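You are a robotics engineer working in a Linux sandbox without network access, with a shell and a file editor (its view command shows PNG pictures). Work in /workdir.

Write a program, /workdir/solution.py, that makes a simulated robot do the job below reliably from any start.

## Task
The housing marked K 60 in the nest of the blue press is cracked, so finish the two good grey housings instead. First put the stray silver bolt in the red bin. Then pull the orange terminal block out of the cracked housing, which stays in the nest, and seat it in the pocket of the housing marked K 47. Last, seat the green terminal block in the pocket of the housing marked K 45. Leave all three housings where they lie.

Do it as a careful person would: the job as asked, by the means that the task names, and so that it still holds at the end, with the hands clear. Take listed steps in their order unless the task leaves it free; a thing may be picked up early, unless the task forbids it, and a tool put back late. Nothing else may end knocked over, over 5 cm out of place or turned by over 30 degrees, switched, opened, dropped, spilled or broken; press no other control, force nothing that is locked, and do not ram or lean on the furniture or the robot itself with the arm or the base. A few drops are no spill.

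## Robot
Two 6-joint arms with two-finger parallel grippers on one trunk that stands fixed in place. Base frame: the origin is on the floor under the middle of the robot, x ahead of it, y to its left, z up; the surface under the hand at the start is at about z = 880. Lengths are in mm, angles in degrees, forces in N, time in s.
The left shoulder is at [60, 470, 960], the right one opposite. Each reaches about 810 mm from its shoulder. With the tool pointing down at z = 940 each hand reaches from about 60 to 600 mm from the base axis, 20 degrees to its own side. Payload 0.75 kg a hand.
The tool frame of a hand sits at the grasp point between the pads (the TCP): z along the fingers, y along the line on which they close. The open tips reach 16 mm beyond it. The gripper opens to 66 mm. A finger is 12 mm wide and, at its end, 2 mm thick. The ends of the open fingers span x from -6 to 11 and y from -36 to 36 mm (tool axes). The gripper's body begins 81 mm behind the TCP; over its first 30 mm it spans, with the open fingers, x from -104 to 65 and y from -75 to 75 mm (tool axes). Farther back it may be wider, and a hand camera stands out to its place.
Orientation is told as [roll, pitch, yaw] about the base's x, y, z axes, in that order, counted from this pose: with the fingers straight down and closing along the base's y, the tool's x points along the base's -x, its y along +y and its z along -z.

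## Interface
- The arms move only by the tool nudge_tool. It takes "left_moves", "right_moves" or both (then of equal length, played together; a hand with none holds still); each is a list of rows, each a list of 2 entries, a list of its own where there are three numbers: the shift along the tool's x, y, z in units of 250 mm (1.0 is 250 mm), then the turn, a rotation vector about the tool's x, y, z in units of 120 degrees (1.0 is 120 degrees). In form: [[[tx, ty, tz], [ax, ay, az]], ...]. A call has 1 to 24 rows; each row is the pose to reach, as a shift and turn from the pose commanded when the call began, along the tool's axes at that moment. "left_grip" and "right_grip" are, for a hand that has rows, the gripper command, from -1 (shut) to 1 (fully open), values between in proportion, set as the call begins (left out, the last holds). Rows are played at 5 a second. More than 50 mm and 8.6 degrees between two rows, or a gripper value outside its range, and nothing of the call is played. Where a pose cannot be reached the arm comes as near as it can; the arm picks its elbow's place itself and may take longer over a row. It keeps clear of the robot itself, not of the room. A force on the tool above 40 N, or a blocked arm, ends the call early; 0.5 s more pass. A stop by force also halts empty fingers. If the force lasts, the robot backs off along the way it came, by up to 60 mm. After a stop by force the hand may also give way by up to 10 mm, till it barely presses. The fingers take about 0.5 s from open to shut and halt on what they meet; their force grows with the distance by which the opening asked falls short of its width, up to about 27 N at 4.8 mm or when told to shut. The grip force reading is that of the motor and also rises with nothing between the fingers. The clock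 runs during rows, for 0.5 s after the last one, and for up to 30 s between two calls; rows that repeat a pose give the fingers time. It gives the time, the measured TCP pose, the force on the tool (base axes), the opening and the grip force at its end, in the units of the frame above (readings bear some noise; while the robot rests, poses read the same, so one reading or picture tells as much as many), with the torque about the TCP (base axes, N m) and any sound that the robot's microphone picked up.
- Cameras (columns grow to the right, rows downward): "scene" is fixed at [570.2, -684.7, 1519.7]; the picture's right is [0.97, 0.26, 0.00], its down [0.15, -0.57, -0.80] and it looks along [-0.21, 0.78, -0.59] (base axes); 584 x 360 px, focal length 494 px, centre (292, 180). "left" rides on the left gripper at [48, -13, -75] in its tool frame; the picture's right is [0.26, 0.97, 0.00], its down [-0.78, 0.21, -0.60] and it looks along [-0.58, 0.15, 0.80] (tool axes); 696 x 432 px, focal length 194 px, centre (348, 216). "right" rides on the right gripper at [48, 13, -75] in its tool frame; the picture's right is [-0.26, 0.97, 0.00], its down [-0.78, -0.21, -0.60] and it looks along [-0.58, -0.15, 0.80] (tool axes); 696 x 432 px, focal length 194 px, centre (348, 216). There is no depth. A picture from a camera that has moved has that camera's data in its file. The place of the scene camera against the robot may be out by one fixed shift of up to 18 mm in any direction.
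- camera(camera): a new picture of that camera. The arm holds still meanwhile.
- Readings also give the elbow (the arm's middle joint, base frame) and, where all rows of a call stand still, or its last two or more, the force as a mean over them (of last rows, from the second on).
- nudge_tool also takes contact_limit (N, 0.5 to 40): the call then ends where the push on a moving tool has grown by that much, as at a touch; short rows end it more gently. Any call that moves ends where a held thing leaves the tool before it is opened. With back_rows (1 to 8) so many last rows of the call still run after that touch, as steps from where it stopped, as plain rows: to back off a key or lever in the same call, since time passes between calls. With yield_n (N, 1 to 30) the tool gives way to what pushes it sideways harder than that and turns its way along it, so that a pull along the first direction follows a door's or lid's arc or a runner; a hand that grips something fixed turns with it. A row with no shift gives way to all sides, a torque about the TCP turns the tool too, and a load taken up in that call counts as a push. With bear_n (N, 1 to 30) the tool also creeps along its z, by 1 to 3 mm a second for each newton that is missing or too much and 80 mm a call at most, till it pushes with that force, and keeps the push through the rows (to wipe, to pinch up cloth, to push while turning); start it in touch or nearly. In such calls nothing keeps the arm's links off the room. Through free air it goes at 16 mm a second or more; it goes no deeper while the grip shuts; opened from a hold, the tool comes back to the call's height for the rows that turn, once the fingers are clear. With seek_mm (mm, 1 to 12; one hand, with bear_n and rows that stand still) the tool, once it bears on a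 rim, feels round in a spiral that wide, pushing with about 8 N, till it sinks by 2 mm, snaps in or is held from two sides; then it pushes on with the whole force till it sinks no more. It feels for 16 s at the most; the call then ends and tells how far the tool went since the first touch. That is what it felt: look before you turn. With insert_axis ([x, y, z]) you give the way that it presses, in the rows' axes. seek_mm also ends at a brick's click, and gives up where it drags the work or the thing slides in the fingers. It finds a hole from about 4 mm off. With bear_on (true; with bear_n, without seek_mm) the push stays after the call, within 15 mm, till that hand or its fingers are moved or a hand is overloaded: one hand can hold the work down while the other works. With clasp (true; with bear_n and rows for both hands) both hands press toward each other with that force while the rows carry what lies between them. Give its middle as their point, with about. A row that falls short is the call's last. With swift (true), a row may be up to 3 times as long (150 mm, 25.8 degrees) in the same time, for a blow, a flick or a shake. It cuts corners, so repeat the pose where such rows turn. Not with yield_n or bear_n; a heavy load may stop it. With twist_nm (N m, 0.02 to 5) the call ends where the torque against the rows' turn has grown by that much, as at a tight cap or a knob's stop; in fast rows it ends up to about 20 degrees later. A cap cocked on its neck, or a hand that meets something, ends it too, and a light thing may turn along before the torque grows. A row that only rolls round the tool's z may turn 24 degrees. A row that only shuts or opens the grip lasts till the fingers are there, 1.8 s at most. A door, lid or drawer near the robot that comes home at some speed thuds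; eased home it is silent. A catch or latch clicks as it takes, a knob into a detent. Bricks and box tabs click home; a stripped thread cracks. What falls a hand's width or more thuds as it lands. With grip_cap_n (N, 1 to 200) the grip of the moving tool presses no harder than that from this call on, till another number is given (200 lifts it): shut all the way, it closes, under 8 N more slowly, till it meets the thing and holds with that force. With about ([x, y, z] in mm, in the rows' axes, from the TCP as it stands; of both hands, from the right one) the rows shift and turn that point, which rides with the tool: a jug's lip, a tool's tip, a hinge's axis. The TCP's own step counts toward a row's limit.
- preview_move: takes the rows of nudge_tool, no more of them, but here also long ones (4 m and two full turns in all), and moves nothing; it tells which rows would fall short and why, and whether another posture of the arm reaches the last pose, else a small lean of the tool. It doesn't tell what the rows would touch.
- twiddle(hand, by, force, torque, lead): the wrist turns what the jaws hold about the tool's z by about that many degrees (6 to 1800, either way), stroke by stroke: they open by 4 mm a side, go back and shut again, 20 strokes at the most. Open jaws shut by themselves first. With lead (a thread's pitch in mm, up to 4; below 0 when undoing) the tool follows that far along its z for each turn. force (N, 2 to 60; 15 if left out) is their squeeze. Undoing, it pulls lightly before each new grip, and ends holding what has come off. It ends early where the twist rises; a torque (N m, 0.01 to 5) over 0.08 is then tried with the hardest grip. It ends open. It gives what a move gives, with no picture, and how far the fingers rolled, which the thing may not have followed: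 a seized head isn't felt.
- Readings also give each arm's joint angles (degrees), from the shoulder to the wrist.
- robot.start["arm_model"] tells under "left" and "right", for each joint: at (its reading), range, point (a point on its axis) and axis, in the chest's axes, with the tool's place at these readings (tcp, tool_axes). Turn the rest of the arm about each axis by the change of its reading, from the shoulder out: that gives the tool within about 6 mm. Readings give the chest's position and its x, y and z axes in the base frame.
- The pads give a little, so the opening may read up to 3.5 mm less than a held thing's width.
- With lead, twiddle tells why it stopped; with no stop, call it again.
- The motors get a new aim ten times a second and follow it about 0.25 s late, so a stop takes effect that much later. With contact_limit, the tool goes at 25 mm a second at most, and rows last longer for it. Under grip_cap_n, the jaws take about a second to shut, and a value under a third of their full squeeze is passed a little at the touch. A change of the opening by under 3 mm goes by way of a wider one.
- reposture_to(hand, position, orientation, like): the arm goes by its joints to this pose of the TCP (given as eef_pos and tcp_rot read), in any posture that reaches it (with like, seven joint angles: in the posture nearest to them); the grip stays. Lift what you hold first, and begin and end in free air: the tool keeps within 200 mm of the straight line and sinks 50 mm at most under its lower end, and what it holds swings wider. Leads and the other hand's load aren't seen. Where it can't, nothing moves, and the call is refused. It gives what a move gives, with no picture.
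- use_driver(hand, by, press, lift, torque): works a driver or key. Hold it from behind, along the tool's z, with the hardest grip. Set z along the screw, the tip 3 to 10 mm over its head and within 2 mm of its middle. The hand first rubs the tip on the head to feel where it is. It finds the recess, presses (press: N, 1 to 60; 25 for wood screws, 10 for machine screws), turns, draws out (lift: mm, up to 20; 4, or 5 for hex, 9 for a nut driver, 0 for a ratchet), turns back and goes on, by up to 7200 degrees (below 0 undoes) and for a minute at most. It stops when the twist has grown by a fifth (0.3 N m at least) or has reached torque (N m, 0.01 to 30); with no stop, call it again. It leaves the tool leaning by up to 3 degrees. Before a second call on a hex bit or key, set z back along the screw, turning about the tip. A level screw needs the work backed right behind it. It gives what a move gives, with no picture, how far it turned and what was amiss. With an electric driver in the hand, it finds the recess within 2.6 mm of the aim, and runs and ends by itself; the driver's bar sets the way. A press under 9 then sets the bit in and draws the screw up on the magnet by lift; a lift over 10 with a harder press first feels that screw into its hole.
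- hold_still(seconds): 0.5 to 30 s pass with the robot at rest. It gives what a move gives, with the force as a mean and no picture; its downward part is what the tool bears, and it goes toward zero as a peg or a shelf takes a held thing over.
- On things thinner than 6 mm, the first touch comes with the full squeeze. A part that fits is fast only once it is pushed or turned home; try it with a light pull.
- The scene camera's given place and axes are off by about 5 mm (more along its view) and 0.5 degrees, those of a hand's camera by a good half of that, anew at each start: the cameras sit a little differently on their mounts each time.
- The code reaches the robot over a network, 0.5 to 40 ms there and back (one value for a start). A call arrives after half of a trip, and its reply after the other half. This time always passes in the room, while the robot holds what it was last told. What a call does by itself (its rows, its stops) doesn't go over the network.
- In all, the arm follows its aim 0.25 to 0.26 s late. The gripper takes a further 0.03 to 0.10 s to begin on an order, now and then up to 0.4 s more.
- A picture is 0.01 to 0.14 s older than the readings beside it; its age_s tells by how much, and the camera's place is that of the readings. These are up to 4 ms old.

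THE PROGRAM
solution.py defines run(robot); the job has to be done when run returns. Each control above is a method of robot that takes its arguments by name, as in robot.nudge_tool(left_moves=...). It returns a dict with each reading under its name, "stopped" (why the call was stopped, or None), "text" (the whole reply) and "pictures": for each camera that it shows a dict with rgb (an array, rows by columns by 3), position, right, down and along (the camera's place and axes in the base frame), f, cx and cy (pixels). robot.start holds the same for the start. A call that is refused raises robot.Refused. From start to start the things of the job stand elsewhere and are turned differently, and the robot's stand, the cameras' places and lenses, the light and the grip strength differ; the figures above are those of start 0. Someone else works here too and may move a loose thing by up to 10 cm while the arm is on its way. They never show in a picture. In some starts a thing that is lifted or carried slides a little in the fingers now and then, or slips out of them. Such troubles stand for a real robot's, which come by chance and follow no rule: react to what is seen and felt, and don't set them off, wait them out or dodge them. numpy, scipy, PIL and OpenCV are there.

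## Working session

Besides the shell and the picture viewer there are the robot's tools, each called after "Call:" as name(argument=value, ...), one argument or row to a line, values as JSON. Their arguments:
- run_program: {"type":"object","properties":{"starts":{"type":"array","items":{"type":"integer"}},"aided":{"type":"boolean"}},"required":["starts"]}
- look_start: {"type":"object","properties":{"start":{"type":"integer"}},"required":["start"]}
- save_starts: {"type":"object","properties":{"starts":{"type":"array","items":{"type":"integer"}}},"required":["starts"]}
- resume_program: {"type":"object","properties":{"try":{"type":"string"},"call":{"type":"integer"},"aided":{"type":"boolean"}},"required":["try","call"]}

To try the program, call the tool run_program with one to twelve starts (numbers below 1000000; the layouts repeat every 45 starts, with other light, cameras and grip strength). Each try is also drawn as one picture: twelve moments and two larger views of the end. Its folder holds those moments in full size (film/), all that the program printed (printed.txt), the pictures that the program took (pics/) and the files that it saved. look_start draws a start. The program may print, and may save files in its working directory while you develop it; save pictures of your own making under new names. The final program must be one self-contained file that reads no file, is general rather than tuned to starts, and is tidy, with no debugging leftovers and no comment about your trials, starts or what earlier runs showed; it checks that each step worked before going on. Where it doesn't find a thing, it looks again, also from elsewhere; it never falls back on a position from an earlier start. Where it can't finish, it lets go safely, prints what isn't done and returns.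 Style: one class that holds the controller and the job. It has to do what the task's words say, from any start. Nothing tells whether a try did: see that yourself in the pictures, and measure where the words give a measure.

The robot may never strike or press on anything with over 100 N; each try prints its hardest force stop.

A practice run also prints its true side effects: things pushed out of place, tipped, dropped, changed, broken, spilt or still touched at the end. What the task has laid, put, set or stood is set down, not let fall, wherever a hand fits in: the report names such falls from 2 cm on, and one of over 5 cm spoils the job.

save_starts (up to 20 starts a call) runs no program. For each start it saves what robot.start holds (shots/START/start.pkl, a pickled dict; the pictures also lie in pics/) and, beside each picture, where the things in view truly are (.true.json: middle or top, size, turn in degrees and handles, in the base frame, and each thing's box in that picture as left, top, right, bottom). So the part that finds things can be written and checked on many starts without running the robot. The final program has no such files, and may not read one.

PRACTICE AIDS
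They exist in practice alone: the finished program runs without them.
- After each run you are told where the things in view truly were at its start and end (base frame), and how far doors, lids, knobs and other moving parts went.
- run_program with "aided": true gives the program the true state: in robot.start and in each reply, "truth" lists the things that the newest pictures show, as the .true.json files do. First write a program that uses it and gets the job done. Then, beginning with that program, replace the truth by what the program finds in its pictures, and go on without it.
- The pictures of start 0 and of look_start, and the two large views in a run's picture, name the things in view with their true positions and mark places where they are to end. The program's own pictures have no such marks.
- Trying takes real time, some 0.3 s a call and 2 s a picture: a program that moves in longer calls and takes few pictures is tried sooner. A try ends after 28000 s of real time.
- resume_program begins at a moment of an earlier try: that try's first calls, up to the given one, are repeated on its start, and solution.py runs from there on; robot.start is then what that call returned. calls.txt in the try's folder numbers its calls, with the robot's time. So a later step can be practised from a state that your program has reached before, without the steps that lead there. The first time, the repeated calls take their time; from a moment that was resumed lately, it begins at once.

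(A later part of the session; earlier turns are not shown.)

```bash
cd /workdir; cat dev/p1.py dev/p2.py
```

```text
"""Finish two switch housings: bolt into the bin, orange block into K 47, green block into K 45.

Poses are 4 x 4 matrices, lengths are in mm and angles in degrees. The arms' own readings are
only good to a centimetre, so every grasp and insertion is steered by the hand's camera, which
fits edge models of the parts to its pictures.
"""
from contextlib import suppress
from functools import lru_cache
from itertools import product
from types import SimpleNamespace

import cv2
import numpy as np
from scipy.optimize import minimize
from scipy.spatial.transform import Rotation

HANDS = ("left", "right")
BENCH = 880.0
UP = np.array([0.0, 0.0, 1.0])


# ---------------------------------------------------------------------------------- geometry

def spin(vector):
    """The rotation matrix for a rotation vector, or for each of a stack."""
    matrices = Rotation.from_rotvec(np.reshape(vector, (-1, 3)), degrees=True).as_matrix()
    return matrices.reshape(np.shape(vector) + (3,))


def turn_of(matrix):
    return Rotation.from_matrix(matrix).as_rotvec(degrees=True)


def pose(place=(0, 0, 0), axes=np.eye(3)):
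    """A pose, or a stack of poses where a stack of places or of axes is given."""
    result = np.zeros(np.broadcast_shapes(np.shape(place)[:-1], np.shape(axes)[:-2]) + (4, 4))
    result[..., :3, :3], result[..., :3, 3], result[..., 3, 3] = axes, place, 1
    return result


def level(x, y, z, yaw=0.0):
    return pose((x, y, z), spin((0, 0, yaw)))


def inverse(frame):
    return np.linalg.inv(frame)


def apply(frame, points):
    """Points moved by a pose, or by each of a stack of poses."""
    place = frame[:3, 3] if frame.ndim == 2 else frame[..., None, :3, 3]
    return np.asarray(points, float) @ np.swapaxes(frame[..., :3, :3], -1, -2) + place


def shifted(frame, by):
    return pose(by) @ frame


def raised(frame, by):
    return shifted(frame, by * UP)


def nudged(frame, twist):
    """The frame shifted by twist[:3] and turned about its own origin by twist[3:]."""
    return pose(frame[..., :3, 3] + twist[..., :3], spin(twist[..., 3:]) @ frame[..., :3, :3])


def twist_between(start, end):
    return np.r_[end[:3, 3] - start[:3, 3], turn_of(end[:3, :3] @ start[:3, :3].T)]


def gap_between(start, end):
    """Distance and angle between two poses."""
    twist = twist_between(start, end)
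    return np.linalg.norm(twist[:3]), np.linalg.norm(twist[3:])


def level_gap(start, end):
    return np.linalg.norm((end - start)[:2, 3])


def line_between(start, end, step, turn=8.0):
    """Poses from just after start up to end, at most step mm and turn degrees apart."""
    distance, angle = gap_between(start, end)
    count = max(1, int(np.ceil(max(distance / step, angle / turn))))
    return nudged(start, np.outer(np.arange(1, count + 1) / count, twist_between(start, end)))


def yaw_of(frame):
    return np.degrees(np.arctan2(frame[1, 0], frame[0, 0]))


def angle_between(a, b):
    return np.degrees(np.arctan2(np.linalg.norm(np.cross(a, b)), np.dot(a, b)))


def squared(frame, direction):
    """The frame turned so that its nearest axis lies along a direction."""
    axis = max([*frame[:3, :3].T, *-frame[:3, :3].T], key=lambda axis: axis @ direction)
    turn = unit(np.cross(axis, direction)) * angle_between(axis, direction)
    return nudged(frame, np.r_[0, 0, 0, turn])


def unit(vectors):
    vectors = np.asarray(vectors, float)
    return vectors / np.maximum(np.linalg.norm(vectors, axis=-1, keepdims=True), 1e-9)


def corners(low, high):
    return np.array(list(product(*zip(low, high))), float)


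# ------------------------------------------------------------------------ shapes of the parts
#
# Housing: origin in the middle of the pocket's rim, x toward the label, y along the cable channel.
# Block: origin in its middle, z toward the screws; it fits when its axes are the housing's.
# Bolt: origin in the middle of its thread, x along it.
# Bin: origin in the middle of its underside.
# Press, test fixture and bench: in the frame of the housing that lies in the press's nest.

RIM_HEIGHT, NEST_RIM_HEIGHT, POCKET_DEPTH, LABEL_HEIGHT = 20.0, 50.0, 12.0, 4.3
POCKET = [(-19.5, 14.5), (-19.5, -14.5), (19.5, -14.5), (19.5, 7.93), (12.93, 14.5)]
HOUSING_OUTLINE = [(-32, 51), (-32, -12), (-17, -27), (76, -27), (76, 51)]
HOUSING_HOLES = [(-25.85, 17.0), (-25.85, -3.0), (12.0, -20.8)]
HOUSING_BOXES = [((-32, -14, -20), (77, 52, 0)), ((-26, -21, -20), (77, 52, 0)), ((-19, -28, -20), (77, 52, 0)),
                 ((24, -24, 0), (74, 48, 4.3)), ((-16, 32, 0), (16, 42, 4))]
LETTER_K = [[(33.65, 5.9), (33.65, -5.4)], [(36.0, 0.1), (41.3, 5.9)], [(36.9, 0.5), (41.7, -5.4)]]
DIGITS = {"4": [[(54.45, 5.9), (54.45, -5.4)], [(48.3, -2.3), (56.7, -2.3)],
                [(49.0, -1.7), (54.0, 5.9)]],
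          "5": [[(65, 5.1), (59.5, 5.1), (59.2, 0.5), (62, 1.5), (64.5, 0), (65, -2), (64, -4.2),
                 (61.7, -4.9), (59.3, -4), (58.6, -2.8)]],
          "7": [[(58.3, 5.1), (65, 5.1), (62.3, 0), (61, -5.4)]]}

BLOCK_HALF = np.array([18.5, 13.3, 12.9])
BLOCK_OUTLINE = [(-18.5, -13.25), (18.5, -13.25), (18.5, 7.05), (12.2, 13.35), (-18.5, 13.35)]
BLOCK_CORNERS = np.array([(x, y, z) for x, y in BLOCK_OUTLINE for z in (-12.9, 12.9)])
TERMINALS = (-12, -4, 4, 12)
SEATED = level(0, 0, BLOCK_HALF[2] - POCKET_DEPTH)

BOLT_LENGTH = 58.0
BOLT_BOX = ((-30, -7, -7), (30, 7, 7))
BIN_HEIGHT, BIN_FLOOR = 80.0, 3.0
BIN_BOX = ((-95, -95, 0), (95, 95, 80))
BIN_SHADOW = ((-95, -95, -999), (95, 95, 999))
BIN_BOXES = [((-95, -95, 0), (-91, 95, 80)), ((91, -95, 0), (95, 95, 80)), ((-95, -95, 0), (95, -91, 80)),
             ((-95, 91, 0), (95, 95, 80)), ((-95, -95, 0), (95, 95, 3))]

PRESS_BLUE = [((-60, -56, -50), (108, 182, -28)), ((20, 2, 122), (78, 162, 198))]
PRESS_BOXES = PRESS_BLUE + [
    ((-45, -40, -28), (89, 64, -12)),      # nest
    ((35, 12, 50), (63, 40, 240)),         # ram
    ((27, 110, -28), (71, 154, 220)),      # column
    ((-8, 30, 150), (20, 72, 240)),        # lever's hub
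    ((-10, -26, 240), (18, 42, 380)),      # lever
    ((205, -60, -50), (600, 160, -36)),    # test fixture's plate
    ((225, -42, -36), (600, 160, 150))]    # test fixture
BENCH_TOP = ((-363, -428, -50), (900, 400, -30))
BENCH_SHADOW = ((-363, -428, -999), (900, 400, 999))

NEST = "K 60"
HOUSINGS = ("K 47", "K 45")
SOLIDS = {"bin": BIN_BOXES, "bolt": [BOLT_BOX], "press": PRESS_BOXES, NEST: HOUSING_BOXES,
          **dict.fromkeys(HOUSINGS, HOUSING_BOXES), **dict.fromkeys(("orange", "green"), [(-BLOCK_HALF, BLOCK_HALF)])}

# Kinds of edge samples, by what lies on their left and right: dark and light, any contrast, gold
# and grey, gold and a colour, dark or shiny and a colour. The edges of a coloured solid are its
# outline where only one of their faces shows, and creases where both do.
DARK, ANY, GOLD, CONTACT, SCREW, OUTLINE, CREASE = range(7)
MARKINGS = (DARK, CONTACT, SCREW)


def edge(start, end, count, kind, face=UP, other_face=(0, 0, 0)):
    """Samples along an edge, each with its direction, the normals of its faces and its kind."""
    start, end = np.array(start, float), np.array(end, float)
    return [np.r_[start + (end - start) * (i + 1) / (count + 1), unit(end - start), face,
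                  other_face, kind] for i in range(count)]


def edge_line(points, z, spacing, kind):
    return [sample for a, b in zip(points, points[1:]) for sample in
            edge((*a, z), (*b, z), max(1, int(np.linalg.norm(np.subtract(a, b)) / spacing)), kind)]


def edge_ring(x, y, z, radius, kind):
    return [np.r_[x + radius * np.cos(a), y + radius * np.sin(a), z, -np.sin(a), np.cos(a), 0, UP,
                  0, 0, 0, kind] for a in np.linspace(0, 2 * np.pi, 10, endpoint=False)]


def edge_prism(outline, bottom, tops, spacing):
    """The outline edges of an upright prism whose corners reach the given heights."""
    outline = np.array(outline, float)
    sides = np.roll(outline, -1, axis=0) - outline
    faces = np.c_[unit(sides)[:, ::-1] * (1, -1), np.zeros(len(sides))]
    samples = []
    for i, (a, b) in enumerate(zip(outline, outline + sides)):
        count = int(np.linalg.norm(b - a) / spacing)
        samples += edge((*a, tops[i]), (*b, tops[(i + 1) % len(tops)]), count, OUTLINE, UP, faces[i])
        samples += edge((*a, bottom), (*b, bottom), count, OUTLINE, faces[i], -UP)
        samples += edge((*a, bottom), (*a, tops[i]), int((tops[i] - bottom) / spacing), OUTLINE,
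                        faces[i - 1], faces[i])
    return samples


def housing_edges(cracked):
    samples = edge_line([(-4.5, 14.5)] + POCKET + [(4.5, 14.5)], 0, 2, DARK)
    for near, far in ((14.5, 31), (44, 51)):
        samples += edge_line([(4.5, near), (4.5, far)], 0, 2, DARK)
        samples += edge_line([(-4.5, far), (-4.5, near)], 0, 2, DARK)
    samples += edge_line([(4.5, 32.3), (-4.5, 32.3)], 1.9, 2.5, DARK)
    samples += edge_line([(-4.5, 41.9), (4.5, 41.9)], 1.9, 2.5, DARK)
    for x, y in HOUSING_HOLES:
        samples += edge_ring(x, y, 0, 3.4, DARK)
    for x in TERMINALS:
        strip = [(x - 1.2, -9.75), (x + 1.2, -9.75), (x + 1.2, 9.75), (x - 1.2, 9.75)]
        samples += edge_line(strip + strip[:1], -11.45, 3.8, GOLD)
    for line in ([(-32, 47), (-32, -12), (-17, -27), (70, -27)], [(70, 51), (6, 51)],
                 [(-6, 51), (-28, 51)]):
        samples += edge_line(line, 0, 3.5, ANY)
    label = [(29.1, -17.95), (29.1, 7.95), (69.05, 7.95), (69.05, -17.95)]
    samples += edge_line(label + label[:1], LABEL_HEIGHT, 3, DARK)
    for a, b in map(np.array, LETTER_K + ([] if cracked else DIGITS["4"][:2])):
        side = unit(b - a)[::-1] * (0.95, -0.95)
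        samples += edge_line([a + side, b + side], LABEL_HEIGHT, 2.5, DARK)
        samples += edge_line([b - side, a - side], LABEL_HEIGHT, 2.5, DARK)
    return np.array(samples)


def block_edges():
    top = BLOCK_HALF[2]
    samples = [s for s in edge_prism(BLOCK_OUTLINE, -top, [top] * 5, 2.5)
               if s[1] > -5.7 or s[2] < top - 2.5]
    samples += edge((-18.5, -13, top - 3), (18.5, -13, top - 3), 6, OUTLINE, UP, (0, -1, 0))
    for x in TERMINALS:
        samples += edge_ring(x, 3.27, top, 3.08, SCREW)
        samples += edge_line([(x + 3, -5.67), (x - 3, -5.67)], top, 2, DARK)
        wire_hole = [(x - 2.4, 8.3), (x - 2.4, 2.6), (x + 2.4, 2.6), (x + 2.4, 8.3)]
        for (xa, za), (xb, zb) in zip(wire_hole, wire_hole[1:]):
            samples += edge((xa, -13.1, za), (xb, -13.1, zb), 2, DARK, (0, -1, -0.3))
        contact = [(x - 2.25, -10.5, -top), (x + 2.25, -10.5, -top), (x + 2.25, 10.5, -top), (x - 2.25, 10.5, -top)]
        for a, b, count in zip(contact, contact[1:] + contact[:1], (1, 5, 1, 5)):
            samples += edge(a, b, count, CONTACT, -UP)
    return np.array(samples)


def finger_edges(opening):
    samples = []
    for side in (1, -1):
        for a, b, count in (((-18.2, 4.17, -34), (-1.58, 0, 15.85), 16),
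                            ((-1.58, 0, 15.85), (8.0, 0, 15.85), 4),
                            ((8.0, 1.41, 15.85), (16.7, 16.92, -24), 16)):
            ends = (np.array([a, b]) + (0, opening / 2, 0)) * (1, side, 1)
            samples += edge(*ends[::-side], count, DARK, (1, 0, 0))
    return np.array(samples)


def nest_edges():
    """The edges of the housing in the nest that its block cannot hide, with those of its sides."""
    samples = [s for s in housing_edges(cracked=True) if abs(s[0]) > 21 or s[1] < -16]
    for start, end in (((25, -23, 4), (72, -23, 4)), ((25, -23, 0), (72, -23, 0)),
                       ((-17, -27, -11.5), (68, -27, -11.5))):
        samples += edge(start, end, 12, ANY, (0, -1, 0))
    return np.array(samples)


HOUSING_EDGES, NEST_EDGES, BLOCK_EDGES = housing_edges(cracked=False), nest_edges(), block_edges()
SEATED_EDGES = BLOCK_EDGES[BLOCK_EDGES[:, 2] > 1] + np.eye(13)[2] * SEATED[2, 3]
BIN_EDGES = np.array(edge_prism([(-91, -95), (91, -95), (95, -91), (95, 91), (91, 95), (-91, 95),
                                 (-95, 91), (-95, -91)], 0, [BIN_HEIGHT] * 8, 5))

# A finger's cross sections: z, the span in x, and the span in y beyond half the opening.
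FINGER = np.array([(16, -2, 8, 0, 2), (-24, -15, 20, 3, 17), (-45, -21, 27, 4, 23),
                   (-58, -22, 34, 4, 25), (-72, -20, 24, 2, 25)], float)


# ------------------------------------------------------------------------------------ vision

# Hue from, hue to, least saturation, and the direction of the colour in RGB.
COLOURS = {"red": (-14, 7, 0.38, (1, -0.5, -0.5)), "orange": (8, 23, 0.42, (1, -0.2, -0.8)),
           "green": (95, 165, 0.26, (-0.5, 1, -0.5)), "blue": (205, 232, 0.26, (-1, 0, 1))}


def make_view(picture, camera):
    """A picture, balanced so that the bench (not the beige floor) is grey, with its camera's pose."""
    rgb = picture["rgb"].astype(np.float32)
    pixels = rgb[::4, ::4].reshape(-1, 3)
    peak = pixels.max(axis=1)
    grey = pixels[(np.ptp(pixels, axis=1) < 0.2 * peak) & (peak > 100) & (peak < 252)]
    if len(grey) > 100:
        coolness = grey[:, 2] / grey[:, 0]
        rgb *= 185 / np.median(grey[coolness > np.percentile(coolness, 80) - 0.09], axis=0)
    hsv = cv2.cvtColor(cv2.GaussianBlur(rgb, (0, 0), 0.6), cv2.COLOR_RGB2HSV)
    return SimpleNamespace(rgb=rgb, hsv=hsv, camera=camera, f=picture["f"],
                           centre=np.array([picture["cx"], picture["cy"]]) - 0.5,
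                           blind=np.zeros(rgb.shape[:2], bool))


def camera_pose(picture):
    axes = np.stack([picture["right"], picture["down"], picture["along"]], axis=1)
    return pose(picture["position"], Rotation.from_matrix(axes).as_matrix())


def project(view, points):
    local = apply(inverse(view.camera), points)
    return view.f * local[..., :2] / np.maximum(local[..., 2:], 3.0) + view.centre


def on_plane(view, pixel, z):
    """Where a pixel's ray meets the level plane z; far away for a ray that does not sink."""
    ray = view.camera[:3, :3] @ np.r_[(pixel - view.centre) / view.f, 1]
    return view.camera[:3, 3] + ray * (z - view.camera[2, 3]) / min(ray[2], -1e-3)


def in_sight(view, pixels, margin=3):
    height, width = view.blind.shape
    u, v = np.round(pixels[..., 0]).astype(int), np.round(pixels[..., 1]).astype(int)
    inside = (u >= margin) & (u < width - margin) & (v >= margin) & (v < height - margin)
    return inside & ~view.blind[np.clip(v, 0, height - 1), np.clip(u, 0, width - 1)]


def sample(image, pixels, interpolation=cv2.INTER_LINEAR):
    pixels = np.clip(pixels, -10, 4000).astype(np.float32)
    return cv2.remap(image, pixels[..., 0], pixels[..., 1], interpolation,
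                     borderMode=cv2.BORDER_REPLICATE)


def grown(mask, by):
    return cv2.dilate(np.uint8(mask), np.ones((2 * by + 1,) * 2, np.uint8)) > 0


def silhouette(view, solids, grow=0):
    """The pixels covered by convex solids, each given by its corners."""
    mask = np.zeros(view.blind.shape, np.uint8)
    for points in solids:
        depth = apply(inverse(view.camera), points)[:, 2] - 3.0
        ahead = depth > 0
        if ahead.any():
< truncated lines 337-528 >
...].place[:2], BENCH, yaw) for yaw in range(0, 90, 15)]
    frame, score = match_boxes(view, blobs[0].mask, [BIN_BOX], guesses)
    return fit_bin(view, frame, (20, 20, 0.1, 0.1, 0.1, 10)).pose if score > 0.7 else None


def fit_bin(view, frame, slack):
    first = float(np.clip(25 * view.f / np.linalg.norm(frame[:3, 3] - view.camera[:3, 3]), 14, 40))
    fit = fit_edges(view, frame, BIN_EDGES, (first, 0.7 * first, 8, 5, 3, 3), slack, COLOURS["red"][3])
    fit.cover = overlap(view, colour_mask(view, "red") & ~view.blind, [apply(fit.pose, corners(*BIN_BOX))])
    fit.sure = fit.count >= 15 and fit.cover > max(0.6, 1.25 - fit.share)
    return fit


def top_view(view, frame, low, high, scale):
    """The grey picture of a rectangle in a frame's xy plane (rows along y), and where it is seen."""
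    x, y = np.meshgrid(np.arange(low[0], high[0], scale), np.arange(low[1], high[1], scale))
    pixels = project(view, apply(frame, np.dstack([x, y, 0 * x])))
    return sample(view.rgb, pixels).min(axis=2), in_sight(view, pixels)


def draw_strokes(canvas, strokes, origin, scale, width, shade):
    for stroke in strokes:
        points = np.round((np.array(stroke) - origin) / scale).astype(np.int32)
        cv2.polylines(canvas, [points], False, shade, max(1, round(width / scale)))


def slopes(grey, valid):
    """The picture's gradients, with strong ones capped so that shapes count, not contrast."""
    grey = cv2.GaussianBlur(grey, (0, 0), 0.6)
    slope = np.dstack([cv2.Sobel(grey, cv2.CV_32F, 1, 0), cv2.Sobel(grey, cv2.CV_32F, 0, 1)]) / 8
    weight = cv2.erode(valid, np.ones((3, 3), np.uint8)) / (np.linalg.norm(slope, axis=2) + 20)
    return slope * weight[..., None]


@lru_cache
def housing_templates(scale, radius):
    """The slopes in a sketch of a housing's top, centred on the pocket, at each of 48 headings."""
    fine = 0.5
    sketch, mask = np.zeros((2, round(2 * radius / fine), round(2 * radius / fine)), np.float32)
    sketch[:] = 160
    cv2.fillPoly(mask, [np.int32((np.array(HOUSING_OUTLINE) * 0.97 + radius) / fine)], 1)
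    draw_strokes(sketch, [[(0, 14), (0, 28)], [(0, 46), (0, 51)]], -radius, fine, 9, 88)
    cv2.fillPoly(sketch, [np.int32((np.array(POCKET) + radius) / fine)], 64)
    draw_strokes(sketch, [[(-6, 0), (6, 0)]], -radius, fine, 17, 83)
    draw_strokes(sketch, [[hole, hole] for hole in HOUSING_HOLES], -radius, fine, 6.8, 70)
    draw_strokes(sketch, LETTER_K + DIGITS["4"], -radius, fine, 1.6, 48)
    draw_strokes(sketch, DIGITS["5"] + DIGITS["7"], -radius, fine, 1.6, 96)
    draw_strokes(sketch, [[(35, -11), (63, -11)]], -radius, fine, 4, 136)
    sketch = cv2.GaussianBlur(sketch, (0, 0), 1.3 / fine)
    size = round(2 * radius / scale)
    templates = []
    for yaw in np.arange(0, 360, 7.5):
        turn = spin((0, 0, yaw))[:2, :2] * fine / scale
        warp = np.c_[turn, radius / scale - turn @ np.full(2, radius / fine)]
        turned, inside = (cv2.warpAffine(layer, warp, (size, size)) for layer in (sketch, mask))
        templates.append((yaw, slopes(turned, inside), inside))
    return templates


def housing_guesses(view, low, high, count):
    """The likeliest poses of housings whose pockets lie in a rectangle of the bench."""
    scale, radius, z = 2.0, 96.0, BENCH + RIM_HEIGHT
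    grey, seen = top_view(hiding(view, view.blind | coloured(view)), level(0, 0, z),
                          np.subtract(low, radius), np.add(high, radius), scale / 2)
    grey, seen = (cv2.resize(np.float32(layer), None, fx=0.5, fy=0.5, interpolation=cv2.INTER_AREA)
                  for layer in (grey, seen))
    seen = np.float32(seen > 0.99)
    slope = slopes(grey, seen)
    energy = np.sum(slope ** 2, axis=2)

    def total(image, kernel):
        return cv2.matchTemplate(image, kernel, cv2.TM_CCORR)

    templates = housing_templates(scale, radius)
    scores = []
    for _, sketch, inside in templates:
        weight = np.sum(sketch ** 2, axis=2)
        spread = (total(energy, inside) + 6) * np.maximum(total(seen, weight), 0.7 * weight.sum())
        scores.append(total(slope, sketch) / np.sqrt(spread))
    best, heading = np.max(scores, axis=0), np.argmax(scores, axis=0)
    guesses = []
    while len(guesses) < count and best.max() > 0.28:
        row, column = np.unravel_index(best.argmax(), best.shape)
        guesses.append(level(low[0] + column * scale, low[1] + row * scale, z, templates[heading[row, column]][0]))
        cv2.circle(best, (int(column), int(row)), round(12 / scale), 0, -1)
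    return guesses


def fit_housing(view, frame, edges=HOUSING_EDGES, tint=(0, 0, 0)):
    """The best fit from a rough pose, which is tried nearer and farther along the line of sight."""
    sight = unit(frame[:3, 3] - view.camera[:3, 3])
    fits = []
    for farther in (0, 9, -9):
        guesses = [nudged(frame, np.r_[farther * sight, 0, 0, yaw]) for yaw in (0, 4, -4)]
        guess = slide_onto_edges(view, guesses, edges, 11, tint)
        fits.append(fit_edges(view, guess, edges, (4, 3, 3, 2, 2), (10, 10, 10, 3, 3, 5), tint))
    return max(fits, key=lambda fit: fit.marks + fit.count / 3)


def find_housings(view):
    """The poses of the loose housings that a view shows."""
    found = []
    for guess in housing_guesses(view, (220, -520), (700, 480), 8):
        fit = fit_housing(view, guess)
        frame = level(*on_plane(view, project(view, fit.pose[:3, 3]), BENCH + RIM_HEIGHT), yaw_of(fit.pose))
        if fit.marks > 45 and all(gap_between(frame, other)[0] > 40 for other in found):
            found.append(frame)
    return found


def read_label(view, frame):
    """'K 45' or 'K 47' by the last digit on a housing, or None where it cannot be told."""
    low, high, scale = np.array([57.3, -7.0]), (67.5, 7.5), 0.25
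    grey, seen = top_view(view, frame @ level(0, 0, LABEL_HEIGHT), low - 0.75, np.add(high, 0.75), scale)
    scores = {}
    for digit in "57":
        sketch = np.ones(np.subtract(grey.shape, 6), np.float32)
        draw_strokes(sketch, DIGITS[digit], low, scale, 1.7, 0)
        scores[digit] = cv2.matchTemplate(grey, cv2.GaussianBlur(sketch, (0, 0), 2.5), cv2.TM_CCOEFF_NORMED).max()
    digit = max(scores, key=scores.get)
    clear = seen.mean() > 0.9 and scores[digit] > max(0.55, min(scores.values()) + 0.15)
    return "K 4" + digit if clear else None


def resting_axes():
    """The block's axes as it lies on each of its six sides; the first is upright."""
    return [spin(turn) for turn in ((0, 0, 0), (90, 0, 0), (-90, 0, 0), (0, 90, 0), (0, -90, 0), (180, 0, 0))]


def upper_side(block):
    return max(resting_axes(), key=lambda axes: (block[:3, :3] @ axes.T)[2, 2])


def fit_block(view, colour, frame, slack, expected=None):
    """Fits a block's pose and rates it by edges, markings and colour; upright wins a tie."""
    fit = fit_edges(view, frame, BLOCK_EDGES, (6, 4, 3, 2, 2), slack, COLOURS[colour][3], expected)
    solid = apply(fit.pose, BLOCK_CORNERS)
    near = silhouette(view, [solid], 8) & ~view.blind
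    fit.cover = overlap(view, filled(colour_mask(view, colour) & near) & near, [solid])
    fit.score = fit.share + fit.cover + fit.marks / 60 - 0.08 * (fit.pose[2, 2] < 0.7)
    fit.sure = fit.share > 0.55 and fit.cover > 0.75
    return fit


def filled(mask):
    """The convex hull of a mask."""
    result = np.zeros(mask.shape, np.uint8)
    if mask.any():
        cv2.fillConvexPoly(result, cv2.convexHull(cv2.findNonZero(mask.astype(np.uint8))), 1)
    return result > 0


def cropped(view, mask, margin):
    """The part of a view around a mask, and that part of the mask."""
    x, y, width, height = cv2.boundingRect(mask.astype(np.uint8))
    left, top = max(0, x - margin), max(0, y - margin)
    part = np.s_[top:y + height + margin, left:x + width + margin]
    return SimpleNamespace(rgb=view.rgb[part].copy(), hsv=view.hsv[part], blind=view.blind[part], f=view.f,
                           camera=view.camera, centre=view.centre - (left, top)), mask[part]


def match_block(view, colour, mask, guesses, slack, count):
    """The best fit to a patch of colour among the count rough poses that best match its outline."""
    view, mask = cropped(view, mask, 45)
    ways = spin(np.outer(np.arange(0, 360, 15), UP))[:, :2, 0]
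    pixels = np.argwhere(mask)[:, ::-1]
    outermost = pixels[(pixels @ ways.T).argmax(axis=0)]
    reach = np.sum(outermost * ways, axis=1) + 0.3
    trust = np.where(in_sight(hiding(view, grown(view.blind, 3)), outermost), 1, 0.15)
    solver = np.linalg.pinv(np.c_[ways, np.ones(len(ways))] * trust[:, None]) * trust
    for _ in range(3):
        local = apply(inverse(view.camera), guesses[:, :3, 3])
        misses = reach - (project(view, apply(guesses, BLOCK_CORNERS)) @ ways.T).max(axis=1)
        change = misses @ solver.T
        slide = change * (1, 1, 0) * local[:, 2:] / view.f
        nearer = np.clip(change[:, 2:] / reach.mean(), -0.06, 0.06)
        guesses = shifted(guesses, (slide - nearer * local) @ view.camera[:3, :3].T)
    likeliest = guesses[np.argsort(np.abs(misses) @ trust)[:count]]
    fits = sorted((fit_block(view, colour, guess, slack) for guess in likeliest), key=lambda fit: -fit.score)
    return max(fits[:1] + [fit_block(view, colour, fit.pose, slack) for fit in fits[:3]], key=lambda fit: fit.score)


def find_block(view, colour, blob):
    """The best fit of a block to a patch of its colour: flat on any of its sides, or else aslant."""
    flat = spin(np.outer(np.arange(0, 360, 15), UP))[:, None] @ resting_axes()
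    fit = match_block(view, colour, blob.mask, pose(blob.place, flat.reshape(-1, 3, 3)), (10, 10, 10, 3, 3, 20), 40)
    if not (fit.sure and fit.share > 0.7 and fit.marks > 8):
        aslant = pose(blob.place, Rotation.random(5000, random_state=0).as_matrix())
        fit = max(fit, match_block(view, colour, blob.mask, aslant, [15] * 6, 100), key=lambda fit: fit.score)
    return fit


def block_place(view, colour):
    """Roughly where a block of a colour lies on the bench, or None."""
    blobs = [blob for blob in colour_blobs(view, colour, BENCH + 14) if on_bench(blob.place) and 12 < blob.width < 55]
    return blobs[0].place if blobs else None


def bolt_axes(lies):
    """The directions of bolts, each given as x, y, z of its thread's middle, heading and rise."""
    heading, rise = np.radians(lies[..., 3]), np.radians(lies[..., 4])
    return np.stack([np.cos(heading) * np.cos(rise), np.sin(heading) * np.cos(rise), np.sin(rise)], axis=-1)


def bolt_pose(lie):
    return pose(lie[:3], spin((0, 0, lie[3])) @ spin((0, -lie[4], 0)))


def bolt_lie(frame):
    return np.r_[frame[:3, 3], yaw_of(frame), 90 - angle_between(frame[:3, 0], UP)]


def glint(view, lies):
    """How much each lie looks like a thread: a bright, grey, speckled ridge of the right length."""
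    axes = bolt_axes(lies)
    across = unit(np.cross(axes, lies[:, :3] - view.camera[:3, 3]))
    steps = np.array(list(product(np.arange(-39, 40, 2), (-4.7, -1, 1, 4.7))), float)
    pixels = project(view, lies[:, None, :3] + steps @ np.stack([axes, across], axis=1))
    channels = np.log(np.array(cv2.split(sample(view.rgb, pixels))) + 30).reshape(3, -1, 10, 4, 4)
    shade = channels.min(axis=0)
    tinge = (channels.max(axis=0) - shade)[..., 1:3].mean(axis=(2, 3))
    seen = in_sight(view, pixels).reshape(shade.shape)[..., 1:3].all(axis=(2, 3))
    middle, flanks = shade[..., 1:3].mean(axis=(2, 3)), shade[..., ::3].mean(axis=2)
    ridge = np.tanh((middle - 0.7 * flanks.max(axis=2) - 0.3 * flanks.min(axis=2)) / 0.28)
    ridge *= seen * np.clip((0.45 - tinge) / 0.2, 0, 1)
    speckle = np.tanh(np.abs(np.diff(shade[..., 1:3], axis=2)).mean(axis=(2, 3)) / 0.02)
    thread = (ridge * speckle)[:, 2:8]
    beyond = np.maximum(ridge[:, [0, 1, 8, 9]], 0).mean(axis=1)
    return (thread.mean(axis=1) + np.sort(thread, axis=1)[:, 1]) / 2 - 0.55 * beyond


def refine_bolt(views, lie, spread):
    """The lie near a rough one that glints most in all views, and its mean glint."""
    def rating(lies):
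        resting = BENCH + 8 + 28 * np.abs(bolt_axes(lies)[:, 2])
        return (np.mean([glint(view, lies) for view in views], axis=0)
                - 0.04 * np.tanh(np.abs(lies[:, 2] - resting) / 10)
                - 0.002 * np.sum(((lies - lie) / spread) ** 2, axis=1))

    chance, best, scatter = np.random.default_rng(0), lie, np.diag(np.square(spread))
    for _ in range(9):
        lies = chance.multivariate_normal(best, scatter, 250)
        elite = lies[np.argsort(-rating(lies))[:20]]
        best, scatter = elite.mean(axis=0), 1.5 * np.cov(elite.T)
    return best, np.mean([glint(view, best[None])[0] for view in views])


def find_standing_bolt(views, place, reach):
    """The lie near a place that looks most like the bright end of a bolt on its head, and its glint."""
    radius = np.hypot(*np.mgrid[-8:9, -8:9])
    arc = np.triu(np.float32(np.abs(radius - 7) < 1))
    arc *= arc[::-1]
    low, gleams = place[:2] - reach, []
    for view in views:
        grey, seen = top_view(view, level(0, 0, BENCH + BOLT_LENGTH), low, low + 2 * reach + 0.5, 1.0)
        shade = np.log(grey + 30)
        around = np.sort([cv2.filter2D(shade, -1, np.rot90(arc, k) / arc.sum()) for k in range(4)], axis=0)[2]
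        gleams.append((cv2.erode(shade, np.uint8(radius < 3.1)) - around) * cv2.erode(np.uint8(seen), np.uint8(radius < 5)))
    gleam = np.min(gleams, axis=0)
    row, column = np.unravel_index(gleam.argmax(), gleam.shape)
    return np.r_[low + (column, row), BENCH + BOLT_LENGTH - 25, 0, 90], np.tanh(gleam.max() / 0.22)


def find_bolt(views, housings):
    """The lie outside the housings that looks most like the bolt in several views, and its glint."""
    guesses = []
    for view in views:
        shade = np.log(cv2.GaussianBlur(view.rgb.min(axis=2), (0, 0), 1.2) + 30)
        bright = cv2.morphologyEx(shade, cv2.MORPH_TOPHAT, np.ones((13, 13), np.uint8)) * ~view.blind
        peaks = np.argwhere((bright > 0.1) & (bright == cv2.dilate(bright, np.ones((5, 5), np.uint8))))
        lies = np.array([np.r_[place, heading, rise] for pixel in peaks[:, ::-1]
                         for rise, height in ((0, 8), (25, 20))
                         for place in [on_plane(view, pixel, BENCH + height)]
                         if on_bench(place) and np.linalg.norm(place - view.camera[:3, 3]) < 330
                         for heading in range(0, 360 if rise else 180, 12)])[:30000]
        scores = glint(view, lies) if len(lies) else []
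        for _ in range(min(3, len(lies))):
            guesses.append(refine_bolt([view], lies[scores.argmax()], (8, 8, 0.1, 6, 0.1))[0])
            scores[np.linalg.norm(lies[:, :2] - guesses[-1][:2], axis=1) < 25] = -1
    results = [refine_bolt(views, guess, (6, 6, 8, 10, 20)) for guess in guesses]
    results = [(lie, shine) for lie, shine in results
               if all(distance_from(lie[:3], frame, HOUSING_BOXES[:3]) > 2.5 for frame in housings)]
    return max(results, key=lambda result: result[1], default=(None, 0.0))
```

```bash
cd /workdir; sed -n 58,260p dev/p2.py
```

```text
    mask = np.zeros(view.blind.shape, np.uint8)
    for points in solids:
        depth = apply(inverse(view.camera), points)[:, 2] - 3.0
        ahead = depth > 0
        if ahead.any():
            cuts = [a + (b - a) * da / (da - db) for a, da in zip(points[ahead], depth[ahead])
                    for b, db in zip(points[~ahead], depth[~ahead])]
            pixels = project(view, np.vstack([points[ahead]] + cuts))
            cv2.fillConvexPoly(mask, cv2.convexHull(np.round(pixels * 4).astype(np.int32)), 1, shift=2)
    return grown(mask, grow)


def hiding(view, mask):
    return SimpleNamespace(**{**vars(view), "blind": mask})


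def finger_solids(tool, opening):
    sections = [[corners((x0, opening / 2 + y0, z), (x1, opening / 2 + y1, z))[::2] * (1, side, 1)
                 for z, x0, x1, y0, y1 in FINGER] for side in (1, -1)]
    return [apply(tool, np.vstack(pair)) for finger in sections for pair in zip(finger, finger[1:])]


def colour_mask(view, colour):
    low, high, saturation, _ = COLOURS[colour]
    return (((view.hsv[..., 0] - low) % 360 < high - low) & (view.hsv[..., 1] > saturation)
            & (view.hsv[..., 1] * view.hsv[..., 2] > 13))


def coloured(view):
    """The pixels of all larger things that are not grey."""
    mask = cv2.morphologyEx(np.uint8(view.hsv[..., 1] > 0.24), cv2.MORPH_OPEN, np.ones((9, 9), np.uint8))
    return grown(mask, 2)


def colour_blobs(view, colour, z):
    """Patches of a colour, largest first, with their place and width if they lie at height z."""
    mask = (colour_mask(view, colour) & ~view.blind).astype(np.uint8)
    mask = cv2.morphologyEx(mask, cv2.MORPH_CLOSE, np.ones((3, 3), np.uint8))
    mask = cv2.morphologyEx(mask, cv2.MORPH_OPEN, np.ones((3, 3), np.uint8))
    _, labels, stats, middles = cv2.connectedComponentsWithStats(mask)
    blobs = []
    for i in 1 + np.argsort(-stats[1:, cv2.CC_STAT_AREA])[:12]:
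        area = stats[i, cv2.CC_STAT_AREA]
        place = on_plane(view, middles[i], z)
        local = apply(inverse(view.camera), place)
        if area >= 16 and local[2] > 0:
            width = np.sqrt(area * unit(local)[2]) * local[2] / view.f
            blobs.append(SimpleNamespace(mask=labels == i, pixel=middles[i], place=place, width=width))
    return blobs


def visible_edges(view, frame, edges):
    """The edge samples that face the camera, their pixels and their normals in the picture."""
    toward_eye = apply(inverse(frame), view.camera[:3, 3]) - edges[:, :3]
    facing, other_facing = (np.sum(unit(toward_eye) * edges[:, k:k + 3], axis=1) for k in (6, 9))
    front, crease = facing > 0, np.minimum(facing, other_facing) > 0.2
    edges = np.c_[edges[:, :12], np.where(crease, CREASE, edges[:, 12])]
    shown = np.where(np.isin(edges[:, 12], MARKINGS), facing > 0.2, crease | (front != (other_facing > 0)))
    at_rim = edges[:, :2] - toward_eye[:, :2] * edges[:, 2:3] / np.maximum(toward_eye[:, 2:], 1)
    shown &= (edges[:, 12] != GOLD) | np.all(np.abs(at_rim) < (17.5, 12.5), axis=1)
    pixels = project(view, apply(frame, edges[:, :3]))
    shown &= in_sight(view, pixels)
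    edges, pixels = edges[shown], pixels[shown]
    forward = edges[:, 3:6] * np.where(front[shown], 0.1, -0.1)[:, None]
    along = unit(project(view, apply(frame, edges[:, :3] + forward)) - pixels)
    return edges, pixels, along[:, ::-1] * (-1, 1)


def edge_strength(left, right, kind, tint, fine=False):
    """How well the RGB on both sides of edge samples agrees with what their kinds lead to expect."""
    slope, tint, grey = right - left, np.float32(tint), np.full(3, 1 / 3, np.float32)
    contrast = np.sqrt(np.square(slope) @ grey)
    fading = 130 * (left @ tint / (left @ grey + 40) - right @ tint / (right @ grey + 40))
    strengths = {DARK: slope @ grey,
                 GOLD: slope @ np.float32((-1, 0, 0.5)),
                 CONTACT: slope @ (np.float32((0.6, 0.7, -0.7)) - tint),
                 SCREW: np.maximum(slope @ grey, slope @ tint),
                 OUTLINE: np.minimum(contrast, fading) if fine else fading}
    return np.select([kind == key for key in strengths], list(strengths.values()), contrast)


def slide_onto_edges(view, frames, edges, reach, tint=(0, 0, 0)):
    """Slides rough poses by up to reach mm across the line of sight; gives the one that fits best."""
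    best, best_score = frames[0], 0.0
    for frame in frames:
        shown, pixels, normals = visible_edges(view, frame, edges)
        if len(shown) < 8:
            continue
        per_pixel = max(apply(inverse(view.camera), frame[:3, 3])[2], 30) / view.f
        ticks = np.linspace(-1, 1, 21) * reach / per_pixel
        slides = np.array(list(product(ticks, ticks)))
        places, across = pixels[:, None] + slides, normals[:, None] * max(1.2, 0.7 * (ticks[1] - ticks[0]))
        strength = edge_strength(sample(view.rgb, places - across), sample(view.rgb, places + across),
                                 shown[:, 12:], tint)
        scores = np.sum(strength / (np.abs(strength) + 15), axis=0)
        if scores.max() > best_score:
            best_score = scores.max()
            best = shifted(frame, view.camera[:3, :2] @ slides[scores.argmax()] * per_pixel)
    return best


def find_edges(view, frame, edges, reach, tint):
    """Looks for each visible edge sample within reach pixels of where the pose puts it."""
    edges, pixels, normals = visible_edges(view, frame, edges)
    if len(edges) < 8:
        return None
    step = 0.25 if reach < 5 else 0.75
    offsets = np.arange(-reach - 1, reach + 1.01, step)
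    line, along = pixels[:, None] + normals[:, None] * offsets[:, None], normals[:, None, ::-1] * (1, -1)
    profile = sum(sample(view.rgb, line + k * along, cv2.INTER_CUBIC) for k in (-1, 0, 1)) / 3
    span = round(0.75 / step)
    left, right, offsets = profile[:, :-2 * span], profile[:, 2 * span:], offsets[span:-span]
    strength = edge_strength(left, right, edges[:, 12:], tint, fine=reach < 2.5)
    rows = np.arange(len(edges))
    best = 1 + np.argmax((strength * np.exp(-0.5 * (offsets / reach) ** 2))[:, 1:-1], axis=1)
    before, peak, after = (strength[rows, best + k] for k in (-1, 0, 1))
    offset = offsets[best] + step * np.clip((before - after) / (2 * (before + after) - 4 * peak - 1e-6), -1, 1)
    offset += 0.19 * np.clip((right - left)[rows, best].mean(axis=1) / 25, -1, 1)  # light bleeds into dark
    found = (peak > 4) & (peak >= before) & (peak >= after)
    return SimpleNamespace(points=edges[:, :3], pixels=pixels + normals * offset[:, None], normals=normals,
                           weights=found * np.clip(peak / 25, 0, 1), kinds=edges[:, 12])


def fit_edges(view, frame, edges, reaches, slack, tint=(0, 0, 0), expected=None):
    """Fits a pose to a picture. slack: how far each of its six freedoms may stray from expected."""
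    expected = frame if expected is None else expected
    stiffness = np.diag(1 / np.square(np.array(slack, float)))
    to_camera = inverse(view.camera)
    for reach in reaches:
        seen = find_edges(view, frame, edges, reach, tint)
        if seen is None:
            return SimpleNamespace(pose=frame, share=0.0, count=0, marks=0.0)
        noise = 0.2 * reach
        for _ in range(4):
            world = apply(frame, seen.points)
            local = apply(to_camera, world)
            depth = np.maximum(local[:, 2:], 3.0)
            misses = np.sum((project(view, world) - seen.pixels) * seen.normals, axis=1)
            inward = -np.sum(seen.normals * local[:, :2] / depth, axis=1)
            by_shift = view.f / depth * np.c_[seen.normals, inward] @ to_camera[:3, :3]
            jacobian = np.c_[by_shift, np.radians(np.cross(world - frame[:3, 3], by_shift))]
            weights = seen.weights / (noise ** 2 + misses ** 2)
            normal = jacobian.T @ (weights[:, None] * jacobian) + stiffness
            pull = jacobian.T @ (weights * misses) + stiffness @ twist_between(expected, frame)
            frame = nudged(frame, -np.linalg.solve(normal, pull))
    marks, telling = np.isin(seen.kinds, MARKINGS), seen.kinds != CREASE
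    good = (seen.weights > 0) & (np.abs(misses) < 0.7) & telling
    return SimpleNamespace(pose=frame, share=good.sum() / max(1, telling.sum()), count=int(good.sum()),
                           marks=np.sum((good * seen.weights)[marks]) - 0.3 * marks.sum())


def overlap(view, mask, solids):
    drawn = silhouette(view, solids) & ~view.blind
    return np.count_nonzero(drawn & mask) / max(1, np.count_nonzero(drawn | mask))


def match_boxes(view, mask, boxes, guesses):
    """The level pose at which boxes best cover a mask, and how well they do."""
    def misfit(frame):
        return -overlap(view, mask, [apply(frame, corners(*box)) for box in boxes])

    def moved(frame, by):
        return nudged(frame, np.r_[by[:2], 0, 0, 0, by[2]])

    results = []
    for guess in sorted(guesses, key=misfit)[:3]:
        best = minimize(lambda by: misfit(moved(guess, by)), np.zeros(3), method="Nelder-Mead",
                        options={"initial_simplex": np.vstack([np.zeros(3), np.diag([20, 20, 10])]),
                                 "xatol": 1.0, "fatol": 0.002, "maxfev": 120})
        results.append((moved(guess, best.x), -best.fun))
    return max(results, key=lambda result: result[1])


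def on_bench(place):
    return 170 < place[0] < 780 and abs(place[1]) < 600


def find_press(view):
    """The pose of the housing in the nest, from the blue press and the orange block it holds."""
    blue = colour_mask(view, "blue") & ~view.blind
    results = []
    for blob in colour_blobs(view, "orange", BENCH + NEST_RIM_HEIGHT + 9):
        if on_bench(blob.place) and 10 < blob.width < 55:
            near = silhouette(view, [blob.place + corners((-190, -190, -60), (190, 190, 200))])
            guesses = [level(*blob.place[:2], BENCH + NEST_RIM_HEIGHT, yaw) for yaw in range(0, 360, 3)]
            scores = [overlap(view, blue & near, [apply(guess, corners(*box)) for box in PRESS_BLUE])
                      for guess in guesses]
            results.append((guesses[np.argmax(scores)], max(scores)))
    frame, score = max(results, key=lambda result: result[1], default=(None, 0))
    return frame if score > 0.3 else None


def find_bin(view):
    blobs = [b for b in colour_blobs(view, "red", BENCH + 40) if on_bench(b.place) and b.width > 90]
    if not blobs:
        return None
    guesses = [level(*blobs[0].place[:2], BENCH, yaw) for yaw in range(0, 90, 15)]
    frame, score = match_boxes(view, blobs[0].mask, [BIN_BOX], guesses)
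    return fit_bin(view, frame, (20, 20, 0.1, 0.1, 0.1, 10)).pose if score > 0.7 else None


def fit_bin(view, frame, slack):
    first = float(np.clip(25 * view.f / np.linalg.norm(frame[:3, 3] - view.camera[:3, 3]), 14, 40))
```

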